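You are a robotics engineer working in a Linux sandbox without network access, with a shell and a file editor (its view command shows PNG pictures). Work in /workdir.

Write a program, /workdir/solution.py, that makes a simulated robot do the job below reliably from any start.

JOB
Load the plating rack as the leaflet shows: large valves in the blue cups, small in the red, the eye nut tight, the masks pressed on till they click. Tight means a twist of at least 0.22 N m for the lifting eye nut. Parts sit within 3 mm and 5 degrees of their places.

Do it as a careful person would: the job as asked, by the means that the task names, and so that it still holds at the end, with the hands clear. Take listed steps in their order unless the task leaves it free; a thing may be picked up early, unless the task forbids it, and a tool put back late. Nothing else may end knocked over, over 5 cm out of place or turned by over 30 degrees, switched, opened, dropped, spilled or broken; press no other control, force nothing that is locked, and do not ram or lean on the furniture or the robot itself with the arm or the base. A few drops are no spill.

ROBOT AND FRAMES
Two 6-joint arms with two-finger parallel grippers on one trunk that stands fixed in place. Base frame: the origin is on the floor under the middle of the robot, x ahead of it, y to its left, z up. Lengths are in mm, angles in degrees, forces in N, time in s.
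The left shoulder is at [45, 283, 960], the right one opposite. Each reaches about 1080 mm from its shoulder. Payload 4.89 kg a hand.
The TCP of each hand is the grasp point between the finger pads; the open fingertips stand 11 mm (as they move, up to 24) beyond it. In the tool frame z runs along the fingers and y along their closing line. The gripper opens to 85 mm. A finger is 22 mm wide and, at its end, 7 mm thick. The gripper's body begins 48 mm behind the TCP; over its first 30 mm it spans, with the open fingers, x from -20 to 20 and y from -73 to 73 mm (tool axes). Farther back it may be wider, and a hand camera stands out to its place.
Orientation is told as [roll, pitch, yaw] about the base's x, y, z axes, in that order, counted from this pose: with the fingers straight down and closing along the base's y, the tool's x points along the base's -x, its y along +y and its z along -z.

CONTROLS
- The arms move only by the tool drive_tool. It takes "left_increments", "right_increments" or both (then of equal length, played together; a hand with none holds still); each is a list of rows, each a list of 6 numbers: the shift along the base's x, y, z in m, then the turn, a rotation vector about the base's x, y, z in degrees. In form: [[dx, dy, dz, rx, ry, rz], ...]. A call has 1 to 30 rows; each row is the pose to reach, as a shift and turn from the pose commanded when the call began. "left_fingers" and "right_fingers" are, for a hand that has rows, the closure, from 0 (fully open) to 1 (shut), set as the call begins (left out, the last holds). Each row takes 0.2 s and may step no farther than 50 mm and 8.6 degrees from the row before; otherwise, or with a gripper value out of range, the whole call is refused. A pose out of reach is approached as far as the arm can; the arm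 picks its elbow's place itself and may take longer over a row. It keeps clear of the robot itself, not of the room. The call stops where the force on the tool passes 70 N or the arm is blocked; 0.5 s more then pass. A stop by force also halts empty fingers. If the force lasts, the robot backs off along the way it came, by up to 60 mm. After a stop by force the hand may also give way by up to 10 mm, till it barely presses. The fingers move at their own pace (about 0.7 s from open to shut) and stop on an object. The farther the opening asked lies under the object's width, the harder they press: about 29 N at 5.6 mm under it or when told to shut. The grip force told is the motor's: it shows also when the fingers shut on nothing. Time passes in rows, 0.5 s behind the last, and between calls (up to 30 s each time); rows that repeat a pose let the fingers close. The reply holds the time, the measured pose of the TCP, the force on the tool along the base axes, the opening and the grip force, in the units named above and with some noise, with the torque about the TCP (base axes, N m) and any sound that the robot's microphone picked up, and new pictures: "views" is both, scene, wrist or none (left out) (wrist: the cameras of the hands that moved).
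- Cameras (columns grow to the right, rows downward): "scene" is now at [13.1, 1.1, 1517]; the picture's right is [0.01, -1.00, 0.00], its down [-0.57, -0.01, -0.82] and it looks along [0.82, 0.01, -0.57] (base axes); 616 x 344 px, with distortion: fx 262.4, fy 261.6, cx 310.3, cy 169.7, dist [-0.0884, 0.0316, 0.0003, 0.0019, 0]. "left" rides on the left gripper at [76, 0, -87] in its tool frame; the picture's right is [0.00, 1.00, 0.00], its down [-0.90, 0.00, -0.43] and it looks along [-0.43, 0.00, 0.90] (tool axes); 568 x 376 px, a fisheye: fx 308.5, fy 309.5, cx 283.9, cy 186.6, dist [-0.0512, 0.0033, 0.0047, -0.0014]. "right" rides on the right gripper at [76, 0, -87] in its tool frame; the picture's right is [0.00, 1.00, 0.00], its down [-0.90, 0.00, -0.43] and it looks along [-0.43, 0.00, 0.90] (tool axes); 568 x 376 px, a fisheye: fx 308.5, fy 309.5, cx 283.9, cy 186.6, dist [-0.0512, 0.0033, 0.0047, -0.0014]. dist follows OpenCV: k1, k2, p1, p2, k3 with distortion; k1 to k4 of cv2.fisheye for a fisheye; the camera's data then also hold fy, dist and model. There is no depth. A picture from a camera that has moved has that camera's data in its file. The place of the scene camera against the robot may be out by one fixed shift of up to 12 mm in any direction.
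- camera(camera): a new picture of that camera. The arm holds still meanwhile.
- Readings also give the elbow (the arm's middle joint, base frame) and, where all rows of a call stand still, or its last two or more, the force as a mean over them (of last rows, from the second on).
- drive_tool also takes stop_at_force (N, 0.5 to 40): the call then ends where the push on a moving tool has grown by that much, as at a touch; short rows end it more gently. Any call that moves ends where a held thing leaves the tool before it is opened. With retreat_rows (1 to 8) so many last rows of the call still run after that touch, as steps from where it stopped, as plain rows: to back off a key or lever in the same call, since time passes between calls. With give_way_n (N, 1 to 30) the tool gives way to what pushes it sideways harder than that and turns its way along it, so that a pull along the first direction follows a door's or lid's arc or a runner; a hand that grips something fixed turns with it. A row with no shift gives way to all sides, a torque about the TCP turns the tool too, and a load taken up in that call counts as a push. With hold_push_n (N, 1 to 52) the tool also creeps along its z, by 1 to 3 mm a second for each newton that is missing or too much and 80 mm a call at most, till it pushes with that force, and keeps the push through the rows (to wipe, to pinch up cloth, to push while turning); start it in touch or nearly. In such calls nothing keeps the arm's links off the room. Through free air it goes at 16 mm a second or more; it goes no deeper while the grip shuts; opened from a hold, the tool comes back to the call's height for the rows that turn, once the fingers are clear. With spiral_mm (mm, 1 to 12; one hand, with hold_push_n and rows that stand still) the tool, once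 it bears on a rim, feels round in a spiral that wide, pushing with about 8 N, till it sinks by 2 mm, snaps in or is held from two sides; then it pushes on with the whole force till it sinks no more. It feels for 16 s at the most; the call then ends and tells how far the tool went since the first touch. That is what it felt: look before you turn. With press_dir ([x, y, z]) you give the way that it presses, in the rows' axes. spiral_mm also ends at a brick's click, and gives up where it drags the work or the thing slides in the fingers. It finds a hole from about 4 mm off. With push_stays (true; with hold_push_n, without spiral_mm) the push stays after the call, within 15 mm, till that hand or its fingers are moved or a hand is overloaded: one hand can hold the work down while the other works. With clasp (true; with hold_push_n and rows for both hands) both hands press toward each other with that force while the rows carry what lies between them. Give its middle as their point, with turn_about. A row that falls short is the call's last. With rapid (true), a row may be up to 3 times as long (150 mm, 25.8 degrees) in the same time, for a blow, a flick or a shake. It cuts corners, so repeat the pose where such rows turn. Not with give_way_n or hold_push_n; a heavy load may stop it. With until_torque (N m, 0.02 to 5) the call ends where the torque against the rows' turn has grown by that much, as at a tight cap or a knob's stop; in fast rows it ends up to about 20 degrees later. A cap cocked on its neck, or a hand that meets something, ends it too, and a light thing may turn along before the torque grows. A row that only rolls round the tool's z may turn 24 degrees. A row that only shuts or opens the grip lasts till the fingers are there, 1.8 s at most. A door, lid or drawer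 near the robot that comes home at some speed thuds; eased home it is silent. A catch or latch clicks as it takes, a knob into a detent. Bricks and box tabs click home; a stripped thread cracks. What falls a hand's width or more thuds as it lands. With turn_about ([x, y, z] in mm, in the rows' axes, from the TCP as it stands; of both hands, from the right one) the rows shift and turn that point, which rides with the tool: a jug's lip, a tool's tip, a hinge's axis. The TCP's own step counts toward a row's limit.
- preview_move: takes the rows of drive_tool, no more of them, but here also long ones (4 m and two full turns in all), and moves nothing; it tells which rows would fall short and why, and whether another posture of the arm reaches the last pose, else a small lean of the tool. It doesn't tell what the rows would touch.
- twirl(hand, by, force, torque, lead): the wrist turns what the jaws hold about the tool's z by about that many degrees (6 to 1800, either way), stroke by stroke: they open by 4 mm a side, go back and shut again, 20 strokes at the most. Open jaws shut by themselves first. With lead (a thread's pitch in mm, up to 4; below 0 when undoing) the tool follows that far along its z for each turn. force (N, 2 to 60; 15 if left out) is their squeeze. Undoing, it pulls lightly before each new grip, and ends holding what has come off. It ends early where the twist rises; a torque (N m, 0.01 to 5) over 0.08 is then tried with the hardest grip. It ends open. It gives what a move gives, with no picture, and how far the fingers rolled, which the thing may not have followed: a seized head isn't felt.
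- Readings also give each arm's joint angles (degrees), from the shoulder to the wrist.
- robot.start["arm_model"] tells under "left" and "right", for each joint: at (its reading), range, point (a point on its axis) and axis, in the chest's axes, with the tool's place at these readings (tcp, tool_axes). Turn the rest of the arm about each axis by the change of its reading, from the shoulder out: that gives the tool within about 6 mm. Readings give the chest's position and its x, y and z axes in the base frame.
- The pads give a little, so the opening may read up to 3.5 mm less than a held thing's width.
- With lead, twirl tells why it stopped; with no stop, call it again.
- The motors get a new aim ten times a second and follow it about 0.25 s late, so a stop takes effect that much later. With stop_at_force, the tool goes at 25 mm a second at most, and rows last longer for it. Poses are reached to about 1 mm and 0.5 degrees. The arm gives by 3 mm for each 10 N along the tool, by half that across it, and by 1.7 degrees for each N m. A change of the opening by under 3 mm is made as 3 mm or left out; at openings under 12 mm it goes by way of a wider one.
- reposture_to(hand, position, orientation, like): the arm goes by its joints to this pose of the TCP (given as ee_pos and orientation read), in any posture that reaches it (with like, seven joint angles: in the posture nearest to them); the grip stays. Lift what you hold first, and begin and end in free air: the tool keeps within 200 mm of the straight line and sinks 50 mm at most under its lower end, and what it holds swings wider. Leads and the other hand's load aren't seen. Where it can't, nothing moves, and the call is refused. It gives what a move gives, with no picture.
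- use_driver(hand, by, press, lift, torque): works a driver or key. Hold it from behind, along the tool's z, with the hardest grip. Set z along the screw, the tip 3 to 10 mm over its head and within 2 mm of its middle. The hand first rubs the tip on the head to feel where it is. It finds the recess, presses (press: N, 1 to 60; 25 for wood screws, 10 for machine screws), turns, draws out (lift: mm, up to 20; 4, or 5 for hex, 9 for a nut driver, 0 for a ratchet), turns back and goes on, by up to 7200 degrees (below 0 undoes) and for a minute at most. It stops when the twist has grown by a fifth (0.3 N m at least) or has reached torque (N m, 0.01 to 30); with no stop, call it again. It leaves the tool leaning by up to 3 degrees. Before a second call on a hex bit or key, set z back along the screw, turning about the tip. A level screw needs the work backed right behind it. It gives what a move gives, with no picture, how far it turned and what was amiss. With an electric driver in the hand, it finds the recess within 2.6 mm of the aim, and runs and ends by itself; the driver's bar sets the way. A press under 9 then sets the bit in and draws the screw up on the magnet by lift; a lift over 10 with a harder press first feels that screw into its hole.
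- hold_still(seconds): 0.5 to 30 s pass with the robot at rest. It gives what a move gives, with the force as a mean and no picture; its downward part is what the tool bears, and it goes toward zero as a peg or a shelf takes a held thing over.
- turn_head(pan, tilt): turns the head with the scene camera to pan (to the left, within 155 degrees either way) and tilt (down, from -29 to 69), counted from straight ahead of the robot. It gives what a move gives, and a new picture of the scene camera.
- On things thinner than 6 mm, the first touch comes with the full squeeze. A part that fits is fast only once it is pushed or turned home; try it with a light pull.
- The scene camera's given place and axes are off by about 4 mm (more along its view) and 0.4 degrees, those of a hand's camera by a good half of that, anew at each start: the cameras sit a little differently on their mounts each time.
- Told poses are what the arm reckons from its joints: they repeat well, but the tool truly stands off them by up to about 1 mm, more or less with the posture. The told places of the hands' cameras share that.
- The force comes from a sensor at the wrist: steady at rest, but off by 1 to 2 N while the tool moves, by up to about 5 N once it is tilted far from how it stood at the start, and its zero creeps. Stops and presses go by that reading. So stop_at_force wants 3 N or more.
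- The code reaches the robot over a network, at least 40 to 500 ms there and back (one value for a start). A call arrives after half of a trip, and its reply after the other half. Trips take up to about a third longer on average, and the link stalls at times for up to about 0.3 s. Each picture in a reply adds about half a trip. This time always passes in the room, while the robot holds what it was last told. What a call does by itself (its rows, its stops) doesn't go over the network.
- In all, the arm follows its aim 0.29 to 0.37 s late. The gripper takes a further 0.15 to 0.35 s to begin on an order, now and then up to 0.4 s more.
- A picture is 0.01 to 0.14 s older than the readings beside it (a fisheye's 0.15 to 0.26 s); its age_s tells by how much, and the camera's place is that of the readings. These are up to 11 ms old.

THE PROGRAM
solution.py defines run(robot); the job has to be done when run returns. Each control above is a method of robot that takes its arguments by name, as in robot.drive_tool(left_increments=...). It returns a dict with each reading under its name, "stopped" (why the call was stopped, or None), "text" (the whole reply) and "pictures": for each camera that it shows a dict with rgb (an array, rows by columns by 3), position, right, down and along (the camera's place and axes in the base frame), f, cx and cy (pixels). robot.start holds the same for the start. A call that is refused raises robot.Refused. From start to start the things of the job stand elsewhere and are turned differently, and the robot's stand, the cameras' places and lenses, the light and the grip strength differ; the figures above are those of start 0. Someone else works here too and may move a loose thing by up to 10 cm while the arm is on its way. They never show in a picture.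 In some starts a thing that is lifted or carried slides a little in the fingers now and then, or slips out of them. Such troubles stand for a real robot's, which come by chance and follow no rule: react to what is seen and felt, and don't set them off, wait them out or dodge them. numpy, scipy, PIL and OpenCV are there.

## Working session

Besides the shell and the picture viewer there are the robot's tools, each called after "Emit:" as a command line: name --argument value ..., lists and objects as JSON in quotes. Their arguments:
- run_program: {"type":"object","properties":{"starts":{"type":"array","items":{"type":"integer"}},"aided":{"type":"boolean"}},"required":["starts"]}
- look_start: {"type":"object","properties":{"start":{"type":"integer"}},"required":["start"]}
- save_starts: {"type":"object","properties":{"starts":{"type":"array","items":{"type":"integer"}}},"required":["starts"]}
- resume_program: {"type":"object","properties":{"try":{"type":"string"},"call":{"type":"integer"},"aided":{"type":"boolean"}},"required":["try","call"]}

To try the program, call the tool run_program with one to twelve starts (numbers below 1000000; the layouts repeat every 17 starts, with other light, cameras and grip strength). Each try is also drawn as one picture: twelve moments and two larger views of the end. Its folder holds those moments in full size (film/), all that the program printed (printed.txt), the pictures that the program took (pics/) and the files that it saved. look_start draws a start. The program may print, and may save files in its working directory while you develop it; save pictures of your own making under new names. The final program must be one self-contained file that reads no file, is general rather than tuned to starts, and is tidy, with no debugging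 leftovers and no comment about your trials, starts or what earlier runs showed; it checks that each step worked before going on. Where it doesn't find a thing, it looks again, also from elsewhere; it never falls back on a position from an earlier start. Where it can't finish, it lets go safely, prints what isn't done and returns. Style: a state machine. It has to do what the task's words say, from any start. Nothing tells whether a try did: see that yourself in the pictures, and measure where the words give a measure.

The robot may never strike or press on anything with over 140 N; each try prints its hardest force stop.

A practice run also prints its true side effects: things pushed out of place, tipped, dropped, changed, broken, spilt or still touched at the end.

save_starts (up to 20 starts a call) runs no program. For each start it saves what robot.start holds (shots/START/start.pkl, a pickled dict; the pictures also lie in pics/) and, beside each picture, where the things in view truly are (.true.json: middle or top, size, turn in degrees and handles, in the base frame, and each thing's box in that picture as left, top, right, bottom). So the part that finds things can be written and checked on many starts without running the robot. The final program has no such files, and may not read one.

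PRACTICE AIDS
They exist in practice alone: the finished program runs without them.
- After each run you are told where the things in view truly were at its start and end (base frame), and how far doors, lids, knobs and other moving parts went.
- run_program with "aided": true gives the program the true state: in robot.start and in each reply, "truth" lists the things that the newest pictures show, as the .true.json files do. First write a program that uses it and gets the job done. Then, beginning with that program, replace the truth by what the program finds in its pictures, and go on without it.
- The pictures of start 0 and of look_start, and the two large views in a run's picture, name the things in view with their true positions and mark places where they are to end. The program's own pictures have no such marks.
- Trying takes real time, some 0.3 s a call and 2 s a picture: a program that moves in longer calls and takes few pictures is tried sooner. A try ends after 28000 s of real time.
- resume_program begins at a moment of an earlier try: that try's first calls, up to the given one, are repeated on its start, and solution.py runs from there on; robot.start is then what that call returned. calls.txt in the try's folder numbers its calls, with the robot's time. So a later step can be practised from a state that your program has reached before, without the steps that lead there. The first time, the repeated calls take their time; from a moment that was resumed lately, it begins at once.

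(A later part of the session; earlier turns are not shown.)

View /workdir/pics/a.png

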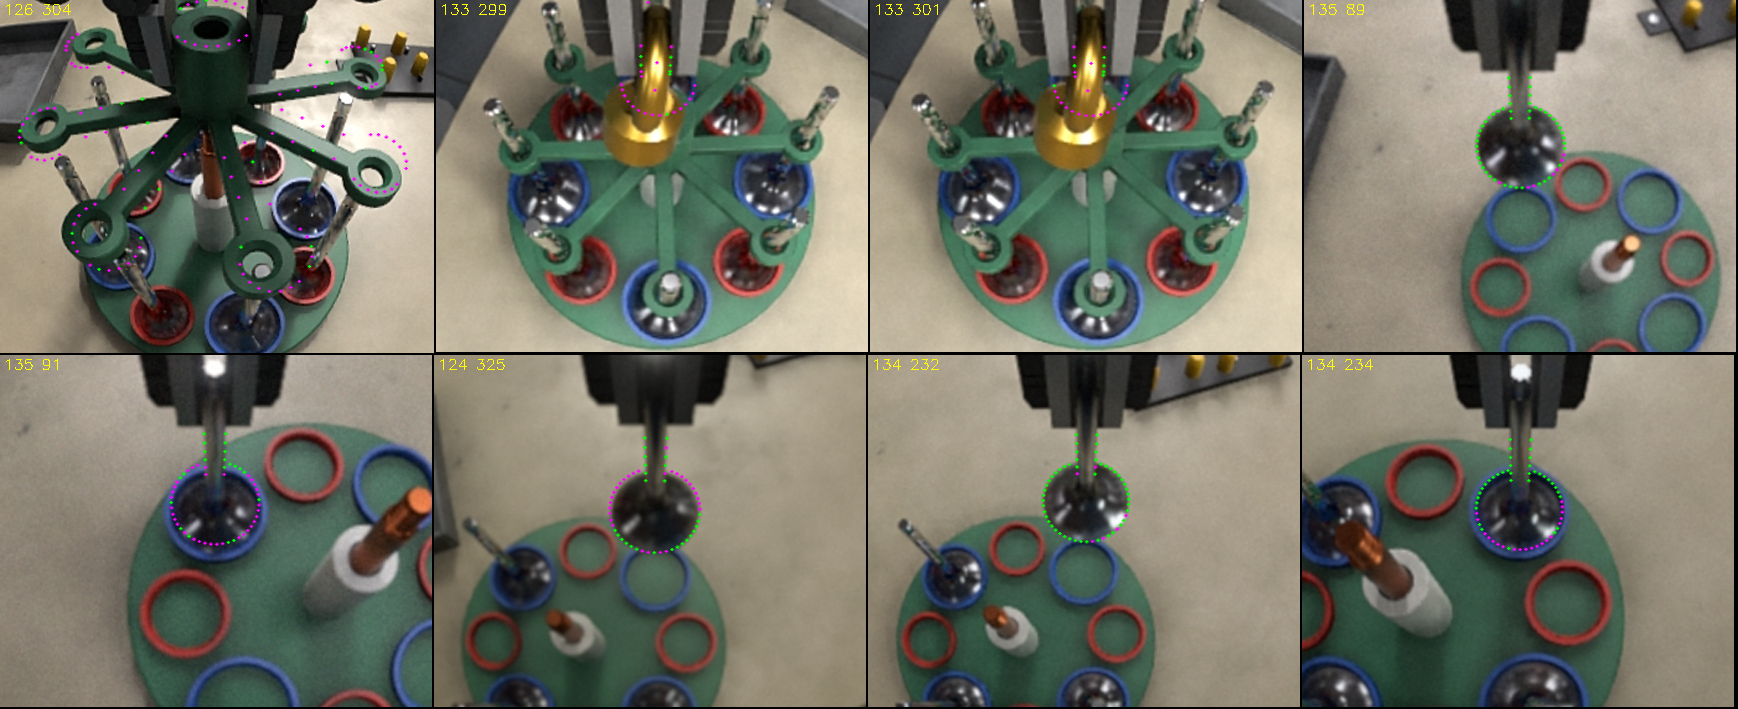

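```bash
cd /workdir && ls && wc -l src/* && cat src/50_job*
```

```text
dev
pics
runs
shots
solution.py
src
start0
tab.py
Run 024: 103,105,108,113,115 loaded; 102 failed (standing nut not taken)
Run 025 (aided 0,1 short, after Pinch refactor + level fix)
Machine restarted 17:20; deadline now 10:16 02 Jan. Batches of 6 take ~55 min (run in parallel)
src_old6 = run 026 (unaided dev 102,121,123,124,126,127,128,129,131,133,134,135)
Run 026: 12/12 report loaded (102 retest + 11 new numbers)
   10 src/00_head.py
  314 src/10_view.py
  378 src/20_parts.py
  214 src/30_fallen.py
  198 src/40_arm.py
  704 src/50_job.py
 1818 total
# ---------------------------------------------------------------- the job

WORK_PLACE = np.array([690.0, 0.0])     # near enough for both hands to work there with upright fingers
SIDE_PLACES = np.array([(x, y) for x in (675.0, 620.0) for y in (280.0, 350.0, 210.0, 420.0, 490.0)])
PARK = np.array([560.0, 400.0, 1040.0])
STATIONS = ([(830, 320, 15), (830, 210, 15)], [(640, 150, 0), (640, 270, 0)], [(800, 470, 15), (860, 120, 15)])
TRAVEL_HEIGHT = 200.0                   # of an empty hand's TCP over the bench
OPENING = 16.0                          # how much wider than a part the fingers come and go
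NARROW_OPENING = 10.0                   # the same for a fallen part, which may lie close by something
LOW_THINGS = 32.0                       # the height of the tray's wall, and of all that lies about
EYE_OPENING = 48.0                      # lets the fingers turn round the eye nut's ring
NUDGES = [(0, 0), (1.2, 0), (-1.2, 0), (0, 1.1), (0, -1.1), (2.4, 0), (-2.4, 0)]
TIGHT_TORQUE = 0.33                     # the twist asked for, with a margin for the thread's friction
MOST_SETBACKS = 24                      # at any one step


@dataclass(frozen=True)
class Seat:
    """Where a part belongs on the rack."""
    kind: Kind
    height: float
    entry: float            # how far above its seat the part first meets the rack
    cup: int = None

    @property
    def pose(self):
        return Pose(at_height(ORIGIN if self.cup is None else cup_centre(self.cup), self.height))


SLEEVE_SEAT = Seat(SLEEVE, FOOT_TOP, POST_TOP - FOOT_TOP)
VALVE_SEATS = [Seat(kind, FOOT_TOP, CUP_DEPTH, cup)
               for first, kind in enumerate((LARGE_VALVE, SMALL_VALVE)) for cup in range(first, 8, 2)]
HUB_SEAT = Seat(SPIDER, SPIDER_SEAT, POST_TOP - SPIDER_SEAT)
EYE_SEAT = Seat(NUT, NUT_SEAT, POST_TOP - NUT_SEAT)
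MASK_SEATS = [Seat(MASK, STEM_TOP - 16, 16, cup) for cup in range(8)]
SEATS = [SLEEVE_SEAT, *VALVE_SEATS, HUB_SEAT, EYE_SEAT, *MASK_SEATS]


def cheapest(options):
    """The best of these pairs of a cost and a choice, or None."""
    return min(options, key=lambda option: option[0])[1] if options else None


class State(Enum):
    FETCH_FOOT = auto()
    CALIBRATE = auto()
    PICK = auto()
    STAND_UP = auto()
    PLACE = auto()
    TIGHTEN = auto()
    PRESS = auto()
    CHECK = auto()
    RECOVER = auto()
    FINISH = auto()
    DONE = auto()


class Job:
    def __init__(self, robot):
        self.robot = robot
        self.arms = [Arm(robot, "right"), Arm(robot, "left")]
        self.arm = self.arms[0]         # the one at work
        self.state = State.FETCH_FOOT
        self.setbacks = 0
        self.calibrated = False
        self.at_rack = False            # whether the present part has been brought to its seat
        self.foot = None
        self.eye = None                 # the nut's pose on the foot, once its thread has caught
        self.seated = []
        self.loose = []                 # the parts that were seen standing about
        self.fallen = []                # and those that seem to lie, to be dealt with first
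        self.blocked = []               # the pinches that have not reached a fallen part

    def run(self):
        steps = {State.FETCH_FOOT: self.fetch_foot, State.CALIBRATE: self.calibrate_hands, State.PICK: self.pick,
                 State.STAND_UP: self.stand_up, State.PLACE: self.place, State.TIGHTEN: self.tighten,
                 State.PRESS: self.press, State.CHECK: self.check, State.RECOVER: self.recover,
                 State.FINISH: self.finish}
        while self.state is not State.DONE:
            snapshot(self)  #dbg
            try:
                self.state = steps[self.state]()
            except (Trouble, self.robot.Refused) as trouble:
                print(f"{self.state.name}: {trouble}")
                dbg('TROUBLE', self.state.name, trouble)  #dbg
                self.state = State.RECOVER
            if self.state in (State.RECOVER, State.STAND_UP):
                self.setbacks += 1
                if self.setbacks > MOST_SETBACKS:
                    self.state = State.FINISH if self.setbacks < 1.5 * MOST_SETBACKS else State.DONE
        missing = [seat.kind.name for seat in SEATS if seat not in self.seated]
        print(f"Not done: {', '.join(missing)}." if missing else "The rack is loaded.")

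    @property
    def seat(self):
        """The first open seat in the leaflet's order."""
        return next((seat for seat in SEATS if seat not in self.seated), None)

    # ---- getting about

    def arm_for(self, point):
        return min(self.arms, key=lambda arm: flat_distance(arm.shoulder, point))

    def park(self, arm):
        parked = Pose(PARK * [1, arm.outward, 1], attitude(0))
        if np.linalg.norm(arm.aim.p - parked.p) > 10:
            self.cross(arm, parked, TRAVEL_HEIGHT, FULL_GAP)

    def cross(self, arm, goal, height, gap=None):
        """Up, over and down to the goal, passing at least height over the bench."""
        level = arm.bench + height
        if arm.aim.p[2] < level - 1:
            arm.move(Pose(at_height(arm.aim.p, level), arm.aim.R), speed=BRISK)
        over = Pose(at_height(goal.p, max(level, goal.p[2])), goal.R)
        arm.move(over, speed=BRISK if arm.kind else FAST, gap=gap)
        if goal.p[2] < level:
            arm.move(goal, speed=BRISK)

    def travel(self, arm, goal, gap=FULL_GAP):
        for other in self.arms:
            if other is not arm:
                self.park(other)
        self.cross(arm, goal, TRAVEL_HEIGHT, gap)

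    # ---- finding things

    def station_views(self, arm, station):
        """Looks from each place of a station, turned a little differently after each setback."""
        views, yaw = [], arm.outward * wrap(7 * self.setbacks, 32)
        for x, y, tilt in station:
            self.travel(arm, Pose([x, arm.outward * y, arm.bench + 235], attitude(yaw, tilt)))
            views.append(arm.look())
        return views

    def find_foot(self, arm, near):
        for station in ([(near[0] - 70, arm.outward * near[1] + 60, 5)], *STATIONS):
            found = find([FOOT], self.station_views(arm, station), arm.bench)
            if found:
                return found[0]
        raise Trouble("the rack's foot is not to be seen")

    def survey(self, arm, station):
        """Adds what one hand sees from a station to the loose parts."""
        views = self.station_views(arm, station)
        keep('survey', views)  #dbg
        seen = [part for part in find(PARTS, views, arm.bench)
                if part.pose.p[1] * arm.outward > -20 and flat_distance(part.pose.p, self.foot.p) > FOOT_RADIUS]
        for part in seen: dbg('  found', part.kind.name, part.pose, part.score, tru(part.kind.name.split()[-1], part.pose.p))  #dbg
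        self.loose = distinct(seen + self.loose)

    def survey_fallen(self, arm, station, kind):
        """What one hand takes for fallen parts, with a third look from nearer the robot."""
        x, y, tilt = np.mean(station, 0)
        views = self.station_views(arm, [*station, (x - 80, y, tilt)])
        keep('fallen survey', views)  #dbg
        stemlike = [part for part in self.loose if kind in VALVES and part.kind in (SPIDER, NUT)]
        found = [part for part in find_fallen(kind, views, arm.bench)
                 if all(flat_distance(part.middle, other.middle) > other.kind.radius + 15 for other in stemlike)][:4]
        for part in found: dbg('  fallen', part.kind.name, part.middle, part.pose.lean, part.score, tru(kind.name.split()[-1], part.middle))  #dbg
        return found

    def seek(self, kind):
        """A loose part of this kind, or else a fallen one, with a hand standing over it."""
        places = [(arm, station) for station in STATIONS for arm in self.arms[::-1 if kind in VALVES else 1]]
        surveys, searches = list(places), list(places) if kind in FALLEN else []
        for _ in range(60):
            guess = next(iter(self.fallen + [part for part in self.loose if part.kind is kind]), None)
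            if guess:
                (self.fallen if guess.has_fallen else self.loose).remove(guess)
                self.arm = self.arm_for(guess.middle)
                part = (self.look_at_fallen if guess.has_fallen else self.close_look)(self.arm, guess)
                if part:
                    return part
            elif surveys:
                self.survey(*surveys.pop(0))
            elif searches:
                self.fallen = self.survey_fallen(*searches.pop(0), kind)
        self.setbacks += MOST_SETBACKS // 4
        raise Trouble(f"no {kind.name} is to be seen within reach")

    def part_in(self, seat):
        return Part(seat.kind, self.foot @ seat.pose)

    @property
    def foot_columns(self):
        x, y, z = self.foot.p
        return [(x, y, z + FOOT_TOP, FOOT_RADIUS), (x, y, z + POST_TOP, 5)]

    def obstacles(self, but):
        """The rack and all parts but the one with this pose, as upright cylinders."""
        if not self.calibrated:
            return []
        others = [part for part in self.loose + self.fallen if flat_distance(part.pose.p, but.p) > 8]
        return self.foot_columns + columns_of([*others, *map(self.part_in, self.seated)])

    def choose_grasp(self, arm, part):
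        """The most upright way to take a standing part that keeps clear of its neighbours, or None."""
        radial = bearing(part.pose.p - arm.shoulder)
        liked, obstacles, options = radial + wrap(75 * self.setbacks, 180), self.obstacles(part.pose), []
        for pinch in standing_pinches(part, radial):
            ends = [pinch.tool, pinch.tool.raised(140 if pinch.is_final else 40)]
            if abs(pinch.yaw) < MOST_YAW and all(arm.reaches(tool, 0.996) for tool in ends):
                room = clearances(pinch.tool, arm.balls(pinch.tool, pinch.hold.width + OPENING), obstacles)
                cost = (pinch.tilt + 0.5 * abs(pinch.skew) + 0.03 * abs(pinch.yaw - liked) + 5 * (not pinch.is_final)
                        + 25 * (not all(map(arm.reaches, ends))) + 6 * np.clip(6 - room, 0, None).sum())
                options.append((cost, pinch))
        dbg('attitude', *[(round(c), tuple(p.hold), p.skew, round(p.yaw), round(p.tilt)) for c, p in sorted(options, key=lambda o: o[0])[:1]])  #dbg
        return cheapest(options)

    def lifted_clear(self, tool, pose):
        """The tool pose raised till the open hand clears what stands about."""
        balls, obstacles = hand_balls(FULL_GAP), self.obstacles(pose)
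        return next(tool.raised(up) for up in range(0, 300, 10) if clearance(tool.raised(up), balls, obstacles) > 10)

    def close_look(self, arm, guess):
        """Two looks from near by; gives the part with the hand standing over it, or None."""
        kind, pose = guess.kind, guess.pose
< truncated lines 269-426 >
...m.kind.height * UP)
        arm.release(arm.width + OPENING)
        arm.move(arm.aim.raised(max(top[2] - arm.aim.p[2], -10) + 32), speed=60)

    def set_down(self, arm, goal):
        """Lowers the held part till it rests, with the tool about at the goal, and lets go."""
        force = 12 if arm.kind is FOOT else 5
        if not arm.move(goal.raised(10), speed=SLOW, stop_at_force=force):
            arm.feel_down(goal.raised(-6), force, 12)
        dbg('set down over', arm.pose.p - goal.p, arm.force)  #dbg
        self.let_go(arm)

    def set_foot_down(self, arm):
        foot = arm.aim @ arm.held
        self.set_down(arm, arm.aim.raised(arm.bench - foot.p[2]))
        return Pose(at_height(foot.p, arm.bench), turn(foot.yaw * UP))

    def side_place(self, arm, rest, obstacles):
        """A free place for the held part to rest like this; a lying one is turned handy for being stood up."""
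        options = []
        for rank, spot in enumerate(SIDE_PLACES * [1, arm.outward]):
            for yaw in range(-120, 121, 15):
                by = wrap(yaw - tool_yaw(rest.R @ arm.held.R.T))
                pose = Pose(at_height(spot, arm.bench), turn(by * UP)) @ rest
                x, y, _, radius = Part(arm.kind, pose).column
                tool = pose @ arm.held.inverse()
                room = min(clearance(tool, arm.balls(tool, arm.width + OPENING), obstacles) + 40,
                           *(flat_distance((x, y), other) - other[3] - radius for other in obstacles))
                awkward = 0.3 * abs(wrap(by - 45 * arm.outward)) if rest.lean else 0.1 * abs(yaw)
                options.append((2 * rank + awkward - 2 * min(room, 50), pose))
        return cheapest(options)

    def set_aside(self, arm, rest=None):
        """Puts the held part on a free spot of the bench, standing if it can, and notes it there."""
        kind, obstacles = arm.kind, self.obstacles(arm.aim @ arm.held)
        rest = rest or (Pose(ORIGIN) if can_stand(arm.held, arm.width) else lying_on_bench(kind))
        part = Part(kind, self.side_place(arm, rest, obstacles))
        goal = part.pose @ arm.held.inverse()
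        tallest = max((other.column[2] for other in self.loose if other.pose.p[1] * arm.outward > 0), default=0)
        obstacles.append(floor_at(max(tallest, arm.bench + LOW_THINGS)))
        balls = np.vstack([hand_balls(arm.width), [(*arm.held.place(up * UP), 12) for up in (0, kind.height)]])
        way = [between(arm.aim, goal, share) for share in np.linspace(0, 1, 12)]
        height = next(height for height in range(60, 400, 10) if all(
            clearance(Pose(at_height(tool.p, arm.bench + height), tool.R), balls, obstacles) > 5 for tool in way))
        dbg('aside', part.pose, goal, height)  #dbg
        arm.move(arm.aim.raised(20), speed=40)
        self.cross(arm, Pose(at_height(goal.p, min(arm.bench + height, goal.p[2] + 45)), goal.R), height)
        self.set_down(arm, goal)
        (self.fallen if part.has_fallen else self.loose).insert(0, part)
        return part

    def free_hand(self, arm):
        """Puts down what the hand holds and takes the hand away."""
        if arm.kind is FOOT:
            self.set_foot_down(arm)
        elif arm.kind and (arm.clicked or arm.kind is NUT and self.eye):
            self.let_go(arm)
        elif arm.kind:
            self.set_aside(arm)
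        elif arm.gap < 60 and arm.aim.p[2] < arm.bench + TRAVEL_HEIGHT - 1:
            arm.set_gap(arm.gap + 10)
        self.park(arm)

    # ---- fitting parts to the rack

    @property
    def clear_of_rack(self):
        """How high over the bench a part passes the rack."""
        return (NUT_SEAT + NUT.height if self.eye else POST_TOP) + 14

    def tool_at(self, arm, seat):
        """The tool pose that has the held part in its seat."""
        yaw = -20 * arm.outward
        if seat.kind is NUT:
            yaw = 110
        elif seat.kind is MASK:
            yaw = wrap(self.foot.yaw + 45 * seat.cup - 15, 180) + 15
        upright = Pose(ORIGIN, turn((yaw - tool_yaw(arm.held.R.T)) * UP))
        goal = self.foot @ seat.pose
        if seat.kind is SPIDER:
            upright = SPIDER.turned_like(Pose(ORIGIN, goal.R), upright)
        return Pose(goal.p, upright.R) @ arm.held.inverse()

    def bring(self, arm, seat):
        """Carries the held part to just over its seat; gives the tool pose that seats it."""
        over = self.clear_of_rack - seat.height
        above = self.tool_at(arm, seat).raised(over)
        self.cross(arm, above, above.p[2] - arm.bench)
        for heights in ((over, seat.entry + 8), ()):
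            view = arm.look()
            self.sight_foot(arm, view)
            self.sight_held(arm, view)
            goal = self.tool_at(arm, seat)
            if heights:
                arm.move(*map(goal.raised, heights), speed=70)
        return goal

    def approach(self, arm, seat, goal):
        arm.move(goal.raised(seat.entry + 3), speed=SLOW)
        arm.aim = arm.pose

    def slide_onto_post(self, arm, seat, goal):
        self.approach(arm, seat, goal)
        for _ in range(4):
            short = arm.feel_down(goal.raised(-2), 5, 16) - 2
            dbg('short', short, 'off', arm.pose.p - goal.p, arm.force, arm.read('ft_torque'))  #dbg
            if short < 12:
                return
            arm.push_down(8, spiral_mm=2)
            goal = Pose(at_height(arm.pose.p, goal.p[2]), goal.R)
        raise Trouble(f"the {seat.kind.name} does not go onto the post")

    def feel_into_seat(self, arm, seat, goal):
        for nudge in NUDGES:
            nudged = Pose(at_height(goal.place([*nudge, 0]), goal.p[2]), goal.R)
            self.approach(arm, seat, nudged)
            arm.feel_down(nudged.raised(0 if seat.kind is MASK else -2), 12 if seat.kind is MASK else 5)
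            dbg('short', arm.pose.p[2] - goal.p[2], 'off', arm.pose.p - goal.p, arm.force, arm.read('ft_torque'))  #dbg
            if arm.pose.p[2] - goal.p[2] < seat.entry / 2:
                return
            arm.move(arm.aim.raised(4), speed=SLOW)
        raise Trouble(f"the {seat.kind.name} does not go into its seat")

    def start_thread(self, arm, goal):
        self.approach(arm, EYE_SEAT, goal)
        arm.feel_down(goal.raised(EYE_SEAT.entry - 9), 4, 6)
        dbg('nut over seat', arm.pose.p - goal.p, arm.force)  #dbg
        arm.roll(200, 12, hold_push_n=4, until_torque=0.15)
        dbg('nut over seat', arm.pose.p - goal.p, arm.force, arm.read('ft_torque'))  #dbg
        eye = self.foot.inverse() @ arm.pose @ arm.held
        if not arm.move(arm.pose.raised(5), speed=5, stop_at_force=8):
            raise Trouble("the eye nut's thread has not caught")
        self.eye = Pose(at_height(ORIGIN, eye.p[2]), turn(eye.yaw * UP))

    def grip_eye(self, arm):
        """Takes the ring of the nut on the post anew, with the hand turned back for another stroke."""
        eye = self.foot @ self.eye
        grip = Pose(eye.p + NUT.hold.height * UP, attitude(wrap(eye.yaw + 90 - 40, 180) + 40))
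        if arm.kind:
            arm.release(EYE_OPENING)
            arm.move(Pose(grip.p, attitude(tool_yaw(arm.aim.R))))
            back = tool_yaw(grip.R) - tool_yaw(arm.aim.R)
            if abs(back) > 0.5:
                arm.roll(-back)
        else:
            self.travel(arm, grip.raised(45), EYE_OPENING)
            arm.feel_down(grip, 7, SLOW)
        arm.take(NUT, eye, NUT.hold.width)

    def turn_eye(self, arm, by, step, **options):
        try:
            return arm.roll(by, step, **options)
        finally:
            eye = self.foot.inverse() @ arm.pose @ arm.held
            self.eye = Pose(at_height(ORIGIN, eye.p[2]), turn(eye.yaw * UP))
            dbg('nut over seat', eye.p - EYE_SEAT.pose.p, arm.force, arm.read('ft_torque'))  #dbg

    # ---- the states

    def fetch_foot(self):
        arm = self.arms[0]
        self.park(self.arms[1])
        seen = self.close_look(arm, self.find_foot(arm, (850, -30)))
        if not seen:
            raise Trouble("the foot is not where it was")
        foot = seen.pose
        if flat_distance(foot.p, WORK_PLACE) > 25:
            self.grasp(arm, seen)
            goal = Pose(at_height(WORK_PLACE, arm.aim.p[2] + 16), arm.aim.R)
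            arm.move(arm.aim.raised(16), goal, speed=75)
            foot = self.set_foot_down(arm)
        self.foot = foot
        return State.CALIBRATE

    def calibrate_hands(self):
        """Each hand looks at the foot from four sides and touches its post."""
        for arm in self.arms[::-1]:
            views = []
            for x, y, z, yaw in ((-25, 0, 160, 95), (-25, 0, 160, -15), (-25, 0, 160, -125), (20, 35, 160, -50)):
                goal = Pose(at_height(self.foot.p, arm.bench) + [x, arm.outward * y, z], attitude(arm.outward * yaw))
                if views:
                    arm.move(goal)
                else:
                    self.travel(arm, goal)
                views.append(arm.look())
            keep('calib', views)  #dbg
            rough = calibrate(views, arm.bench, 0)
            if rough is None:
                raise Trouble("the looks at the foot do not agree")
            over = self.touch(arm, rough[1].p + POST_TOP * UP)
            if abs(over) > 5:
                raise Trouble("the fingers missed the post")
            arm.bench = rough[1].p[2] + over
            arm.mount, self.foot = calibrate(views, arm.bench, 0) or rough
        self.calibrated, self.setbacks = True, 0
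        return State.PICK

    def pick(self):
        """Takes the next part with a fairly upright hand; a far one is first set down nearer."""
        kind, self.at_rack = self.seat.kind, False
        for _ in range(3):
            part, arm = self.seek(kind), self.arm
            if part.has_fallen:
                self.fallen.insert(0, part)
                return State.STAND_UP
            pinch = self.grasp(arm, part)
            if part.is_inverted:
                self.set_aside(arm, Pose(5 * UP, attitude(0, -55) @ arm.held.R))
                return State.RECOVER
            if pinch.is_final:
                return State.PLACE
            self.set_aside(arm)
        raise Trouble(f"the {kind.name} stays too far off")

    def stand_up(self):
        """One move towards standing a fallen part up: clearing the way to it, laying it handier, or raising it."""
        arm, part = self.arm, self.fallen[0]
        pinch, in_the_way = self.choose_pinch(arm, part)
        if in_the_way:
            self.clear_away(arm, in_the_way[0])
            return State.PICK
        self.blocked.append(pinch)
        if self.pick_up_fallen(arm, pinch):
            self.fallen.remove(part)
            part = self.set_aside(arm)
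            self.fallen, self.blocked = [part] if part.has_fallen else [], []
        return State.PICK

    def place(self):
        arm, seat, self.at_rack = self.arm, self.seat, True
        goal = self.bring(arm, seat)
        if seat.kind is NUT:
            self.start_thread(arm, goal)
            return State.TIGHTEN
        if seat.cup is None:
            self.slide_onto_post(arm, seat, goal)
        else:
            self.feel_into_seat(arm, seat, goal)
        self.let_go(arm)
        return State.PRESS if seat.kind is MASK else State.CHECK

    def tighten(self):
        """Runs the nut down in half turns, then twists it tight and feels that it sits on the hub."""
        arm = self.arm
        for _ in range(20):
            self.grip_eye(arm)
            idle = arm.twist
            if self.turn_eye(arm, tool_yaw(arm.aim.R) + 90, 6, hold_push_n=3, until_torque=0.12):
                break
        else:
            raise Trouble("the eye nut keeps turning")
        for _ in range(15):
            self.turn_eye(arm, 2, 1)
            if arm.twist - idle > TIGHT_TORQUE:
                break
        else:
            raise Trouble("the eye nut has not come tight")
        self.let_go(arm)
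        if abs(self.touch(arm, self.foot.place((NUT_SEAT + NUT.height) * UP))) > 2.5:
            raise Trouble("the eye nut does not sit on the hub")
        return self.step_done()

    def press(self):
        """Presses a mask with the shut fingertips till it clicks."""
        arm = self.arm
        if not arm.clicked:
            top = self.foot.place(self.seat.pose.p + MASK.height * UP)
            home = Pose(top + FINGERTIP * UP, attitude(tool_yaw(arm.aim.R)))
            arm.set_gap(0)
            arm.move(Pose(at_height(home.p, arm.aim.p[2]), home.R))
            arm.feel_down(home.raised(-2), 5, 15)
            dbg('mask top', arm.pose.p - home.p, arm.force)  #dbg
            for force in (22, 36, 52):
                arm.push_down(force, 6)
                dbg('mask top', arm.pose.p - home.p, arm.force, arm.clicked)  #dbg
                if arm.clicked:
                    break
            over = arm.pose.p[2] - home.p[2]
            arm.move(home.raised(15), speed=60)
            if not arm.clicked and not -3 < over < 0.5:
                raise Trouble("the mask has not clicked home")
        return State.CHECK

    def check(self):
        arm, seat = self.arm, self.seat
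        arm.move(arm.aim.raised(15), gap=FULL_GAP)
        if not (self.shows_seated(arm, seat) or self.is_seated(arm, seat)):
            raise Trouble(f"the {seat.kind.name} is not in its seat")
        return self.step_done()

    def step_done(self):
        self.seated.append(self.seat)
        self.setbacks = 0
        return State.PICK if self.seat else State.FINISH

    def review_valves(self, arm):
        """Sees which valves still stand in their cups, and whether one lies across the foot."""
        self.seated = [seat for seat in self.seated if seat not in VALVE_SEATS or self.is_seated(arm, seat)]
        x, y = self.foot.p[0], self.foot.p[1] * arm.outward
        found = self.survey_fallen(arm, [(x + 20, y + 55, 0), (x + 20, y - 55, 0)], SMALL_VALVE)
        self.fallen += [part for part in found if flat_distance(part.middle, self.foot.p) < FOOT_RADIUS + 40]

    def recover(self):
        """Frees the hands, looks about anew and sees how far the step has got."""
        for arm in self.arms:
            self.free_hand(arm)
        if not self.calibrated:
            return State.FETCH_FOOT
        arm, seat = self.arm, self.seat
        if not seat:
            return State.FINISH
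        self.foot = FOOT.turned_like(self.find_foot(arm, self.foot.p).pose, self.foot)
        if seat.kind is NUT and self.eye:
            return State.TIGHTEN
        if self.at_rack and seat.kind is not NUT and self.is_seated(arm, seat):
            return State.PRESS if seat.kind is MASK else self.step_done()
        if seat in VALVE_SEATS or seat is HUB_SEAT:
            self.review_valves(arm)
        for station in STATIONS[:2]:
            self.survey(arm, station)
        return State.PICK

    def finish(self):
        for arm in self.arms:
            self.free_hand(arm)
        return State.DONE


def run(robot):
    Job(robot).run()
```

```bash
cd /workdir && sed -n 205,372p src/50_job.py
```

```text
                        + 25 * (not all(map(arm.reaches, ends))) + 6 * np.clip(6 - room, 0, None).sum())
                options.append((cost, pinch))
        dbg('attitude', *[(round(c), tuple(p.hold), p.skew, round(p.yaw), round(p.tilt)) for c, p in sorted(options, key=lambda o: o[0])[:1]])  #dbg
        return cheapest(options)

    def lifted_clear(self, tool, pose):
        """The tool pose raised till the open hand clears what stands about."""
        balls, obstacles = hand_balls(FULL_GAP), self.obstacles(pose)
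        return next(tool.raised(up) for up in range(0, 300, 10) if clearance(tool.raised(up), balls, obstacles) > 10)

    def close_look(self, arm, guess):
        """Two looks from near by; gives the part with the hand standing over it, or None."""
        kind, pose = guess.kind, guess.pose
        for _ in range(3):
            pinch = self.choose_grasp(arm, Part(kind, pose))
            if not pinch:
                return None
            R = attitude(wrap(pose.yaw, 180)) if kind is NUT and pinch.is_final else pinch.tool.R
            hover = Pose(pose.p + (kind.height + 10) * UP - 38 * R[:, 2], R)
            back = unit(at_height(arm.shoulder - pose.p, 0))
            aside = Pose(hover.p + 60 * R[:, 1] * np.sign(R[1, 1] * arm.outward) + 20 * UP + 15 * back, R)
            self.travel(arm, self.lifted_clear(aside, pose))
            views = [arm.look()]
            arm.move(self.lifted_clear(hover, pose), speed=BRISK)
            views.append(arm.look())
            part = clearest(fit_standing(alike, views, pose, arm.bench) for alike in kind.alike)[0]
            dbg('close', part.kind.name, part.pose, part.score, tru(kind.name.split()[-1], part.pose.p))  #dbg
            keep('close ' + kind.name, views, part=part.pose)  #dbg
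            if part.kind is kind and part.is_seen and flat_distance(part.pose.p, pose.p) < 15:
                return part
            near = [part for part in find(kind.alike, views, arm.bench)
                    if not self.calibrated or flat_distance(part.pose.p, self.foot.p) > FOOT_RADIUS]
            poses = [part.pose for part in near if part.kind is kind]
            if not poses:
                return None
            pose = min(poses, key=lambda other: flat_distance(other.p, pose.p))
        return None

    def look_at_fallen(self, arm, guess):
        """Looks from above and from either side of a fallen part; gives it if it can be taken, or None."""
        radial = bearing(guess.middle - arm.shoulder)
        hovers = [Pose(guess.middle - R @ [25, 0, 90], R) for R in (attitude(radial, tilt) for tilt in range(0, 41, 5))]
        hover = next((pose for pose in hovers if arm.reaches(pose.raised(30), 0.96)), hovers[-1])
        views = []
        for offset in (40 * guess.pose.R[:, 1], -40 * guess.pose.R[:, 1], 35 * heading(bearing(guess.pose.R[:, 2]))):
            self.travel(arm, self.lifted_clear(Pose(hover.p + offset, hover.R), guess.pose))
            views.append(arm.look())
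        found = find_fallen(guess.kind, views, arm.bench, guess)
        keep('fallen close', views, at=Pose(guess.middle), guess=guess.pose)  #dbg
        for part in found: dbg('  close fallen', part.kind.name, part.middle, bearing(part.pose.R[:, 2]), part.pose.lean, part.score, tru(guess.kind.name.split()[-1], part.middle))  #dbg
        return next((part for part in found if self.choose_pinch(arm, part)), None)

    def sight_foot(self, arm, view):
        filled = [seat.cup for seat in self.seated]
        foot = Pose(at_height(self.foot.p, arm.bench), turn(self.foot.yaw * UP))
        foot, score = fit([view], lambda eye: foot_outline(eye, filled), foot, [9, 9, 0.5, 0, 0, 20])
        dbg('foot', foot, score)  #dbg
        if score < 0.35:
            raise Trouble("the rack is not where it was")
        self.foot = foot

    def sight_held(self, arm, view):
        kind = arm.kind
        lean = kind.hold.height / 150
        spread = [0.6, 0.6, 0.2, lean, lean, 4 if kind.period else 0]
        seen, score = fit([view], kind.outline, view.tool @ arm.held, spread, (4, 3, 2, 2), kind.hold.height)
        dbg('held', kind.name, seen, 'shift', seen.p - (view.tool @ arm.held).p, score, tru(kind.name.split()[-1], seen.p))  #dbg
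        keep('held ' + kind.name, [view], part=seen, foot=self.foot)  #dbg
        arm.held = view.tool.inverse() @ seen

    def shows_seated(self, arm, seat):
        """Whether a look from where the hand stands shows the part in its seat."""
        view = arm.look()
        self.sight_foot(arm, view)
        wanted = self.foot @ seat.pose
        outline = stem_outline if seat in VALVE_SEATS else seat.kind.outline
        seen, score = fit([view], outline, wanted, [1, 1, 0, 0, 0, 3 if seat.kind.period else 0])
        dbg('seated', seat.kind.name, seen, 'off', seen.p - wanted.p, score, tru(seat.kind.name.split()[-1], seen.p))  #dbg
        keep('seated ' + seat.kind.name, [view], part=seen, foot=self.foot)  #dbg
        return score > 0.45 and flat_distance(seen.p, wanted.p) < 2.5

    def is_seated(self, arm, seat):
        """Looks at a seat from two sides; a part with a free top is also felt for."""
        top = self.foot.place(seat.pose.p + seat.kind.height * UP)
        for yaw in (0, 60):
            self.travel(arm, Pose(top + 50 * UP, attitude(arm.outward * yaw)))
            if self.shows_seated(arm, seat):
                return True
        return seat.cup is not None and abs(self.touch(arm, top)) < 2.5

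    # ---- handling

    def touch(self, arm, top):
        """Feels with the shut fingertips how far above this point a top lies."""
        goal = Pose(top + FINGERTIP * UP, attitude(tool_yaw(arm.aim.R)))
        arm.move(goal.raised(22), gap=0, speed=BRISK)
        over = arm.feel_down(goal.raised(-6), 5, CREEP) - 6
        dbg('touch', over, arm.force)  #dbg
        arm.move(goal.raised(max(over, 0) + 22), speed=BRISK)
        return over

    def grasp(self, arm, part):
        """Takes a standing part that the hand has just looked at; tells in which way."""
        kind, pinch = part.kind, self.choose_grasp(arm, part)
        if not pinch:
            raise Trouble(f"the {kind.name} is out of reach")
        over = pinch.tool.raised(kind.height + 30 - pinch.hold.height)
        arm.move(Pose(at_height(over.p, max(over.p[2], arm.aim.p[2])), over.R), over, speed=BRISK,
                 gap=pinch.hold.width + abs(pinch.skew) / 2 + OPENING * (2 if kind is FOOT else 1))
        if arm.feel_down(pinch.tool, 7, SLOW) > 2:
            raise Trouble(f"the fingers met something over the {kind.name}")
        arm.take(kind, pinch.pose, pinch.hold.width)
        arm.held.p[1] = 0
        arm.move(arm.aim.raised(16), speed=SLOW)
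        return pinch

    def choose_pinch(self, arm, part):
        """The best way to take a fallen part and the standing parts that are in that way, or None."""
        free = [seat for seat in self.seated if seat in VALVE_SEATS and HUB_SEAT not in self.seated]
        movable = self.loose + [self.part_in(seat) for seat in free]
        fixed = self.foot_columns + columns_of(self.part_in(seat) for seat in self.seated if seat not in free)
        lying = columns_of(other for other in self.fallen if not other.overlaps(part))
        radial, options = bearing(part.middle - arm.shoulder), []
        for pinch in lying_pinches(part):
            tool, width = pinch.tool, pinch.hold.width
            if max(abs(pinch.yaw), abs(pinch.yaw - radial)) > MOST_YAW or not arm.reaches(tool, 0.996):
                continue
            balls = arm.balls(tool, width + NARROW_OPENING)
            rack = clearances(tool, balls, fixed)
            over_bench = clearance(tool, balls[balls[:, 3] > 27], [floor_at(arm.bench)])
            if min(*rack[1:], over_bench) < 1:
                continue
            room = clearances(tool, balls, [other.column for other in movable])
            tight = np.clip(5 - np.r_[rack, room, clearance(tool, balls, lying)], 0, 5).sum()
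            cost = (0.3 * pinch.tilt + 3 * FALLEN[part.kind].holds.index(pinch.hold) + 2 * abs(pinch.skew)
                    + (25 + 10 * self.setbacks) * (not can_stand(tool.inverse() @ pinch.pose, width))
                    + 8 * tight + 3 * max(0, LOW_THINGS - over_bench)
                    + sum(45 * (pinch.hold == tried.hold) + 15 * (tool.R[:, 2] @ tried.tool.R[:, 2] > 0.93)
                          for tried in self.blocked))
            options.append((cost, (pinch, [other for other, apart in zip(movable, room) if apart < 2])))
        dbg('pinch', *[(round(c), tuple(p.hold), p.skew, round(p.yaw), round(p.tilt), len(b)) for c, (p, b) in sorted(options, key=lambda o: o[0])[:3]])  #dbg
        return cheapest(options)

    def clear_away(self, arm, part):
        """Sets aside a part that stands in the way, even a valve that is in its cup."""
        if part in self.loose:
            self.loose.remove(part)
            part = self.close_look(arm, part)
        else:
            self.seated = [seat for seat in self.seated if flat_distance(self.part_in(seat).pose.p, part.pose.p) > 1]
            self.travel(arm, Pose(part.pose.p + (part.kind.height + 50) * UP, attitude(0)))
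        if part:
            self.grasp(arm, part)
            self.set_aside(arm)

    def pick_up_fallen(self, arm, pinch):
        """Feels its way down to a fallen part and lifts it; tells whether the fingers got there."""
        tool, width = pinch.tool, pinch.hold.width
        self.travel(arm, Pose(at_height(tool.p, arm.bench + TRAVEL_HEIGHT), tool.R), width + NARROW_OPENING)
        if not arm.move(tool.raised(50), tool.raised(16), speed=SLOW, stop_at_force=7):
            arm.feel_down(tool, 5)
        dbg('pinch over', arm.pose.p - tool.p, arm.force)  #dbg
        if arm.pose.p[2] - tool.p[2] > 2.5:
            arm.move(arm.aim.raised(25), speed=SLOW)
            return False
        arm.take(pinch.part.kind, pinch.pose, width)
        arm.move(arm.aim.raised(30), speed=SLOW)
        return True
```

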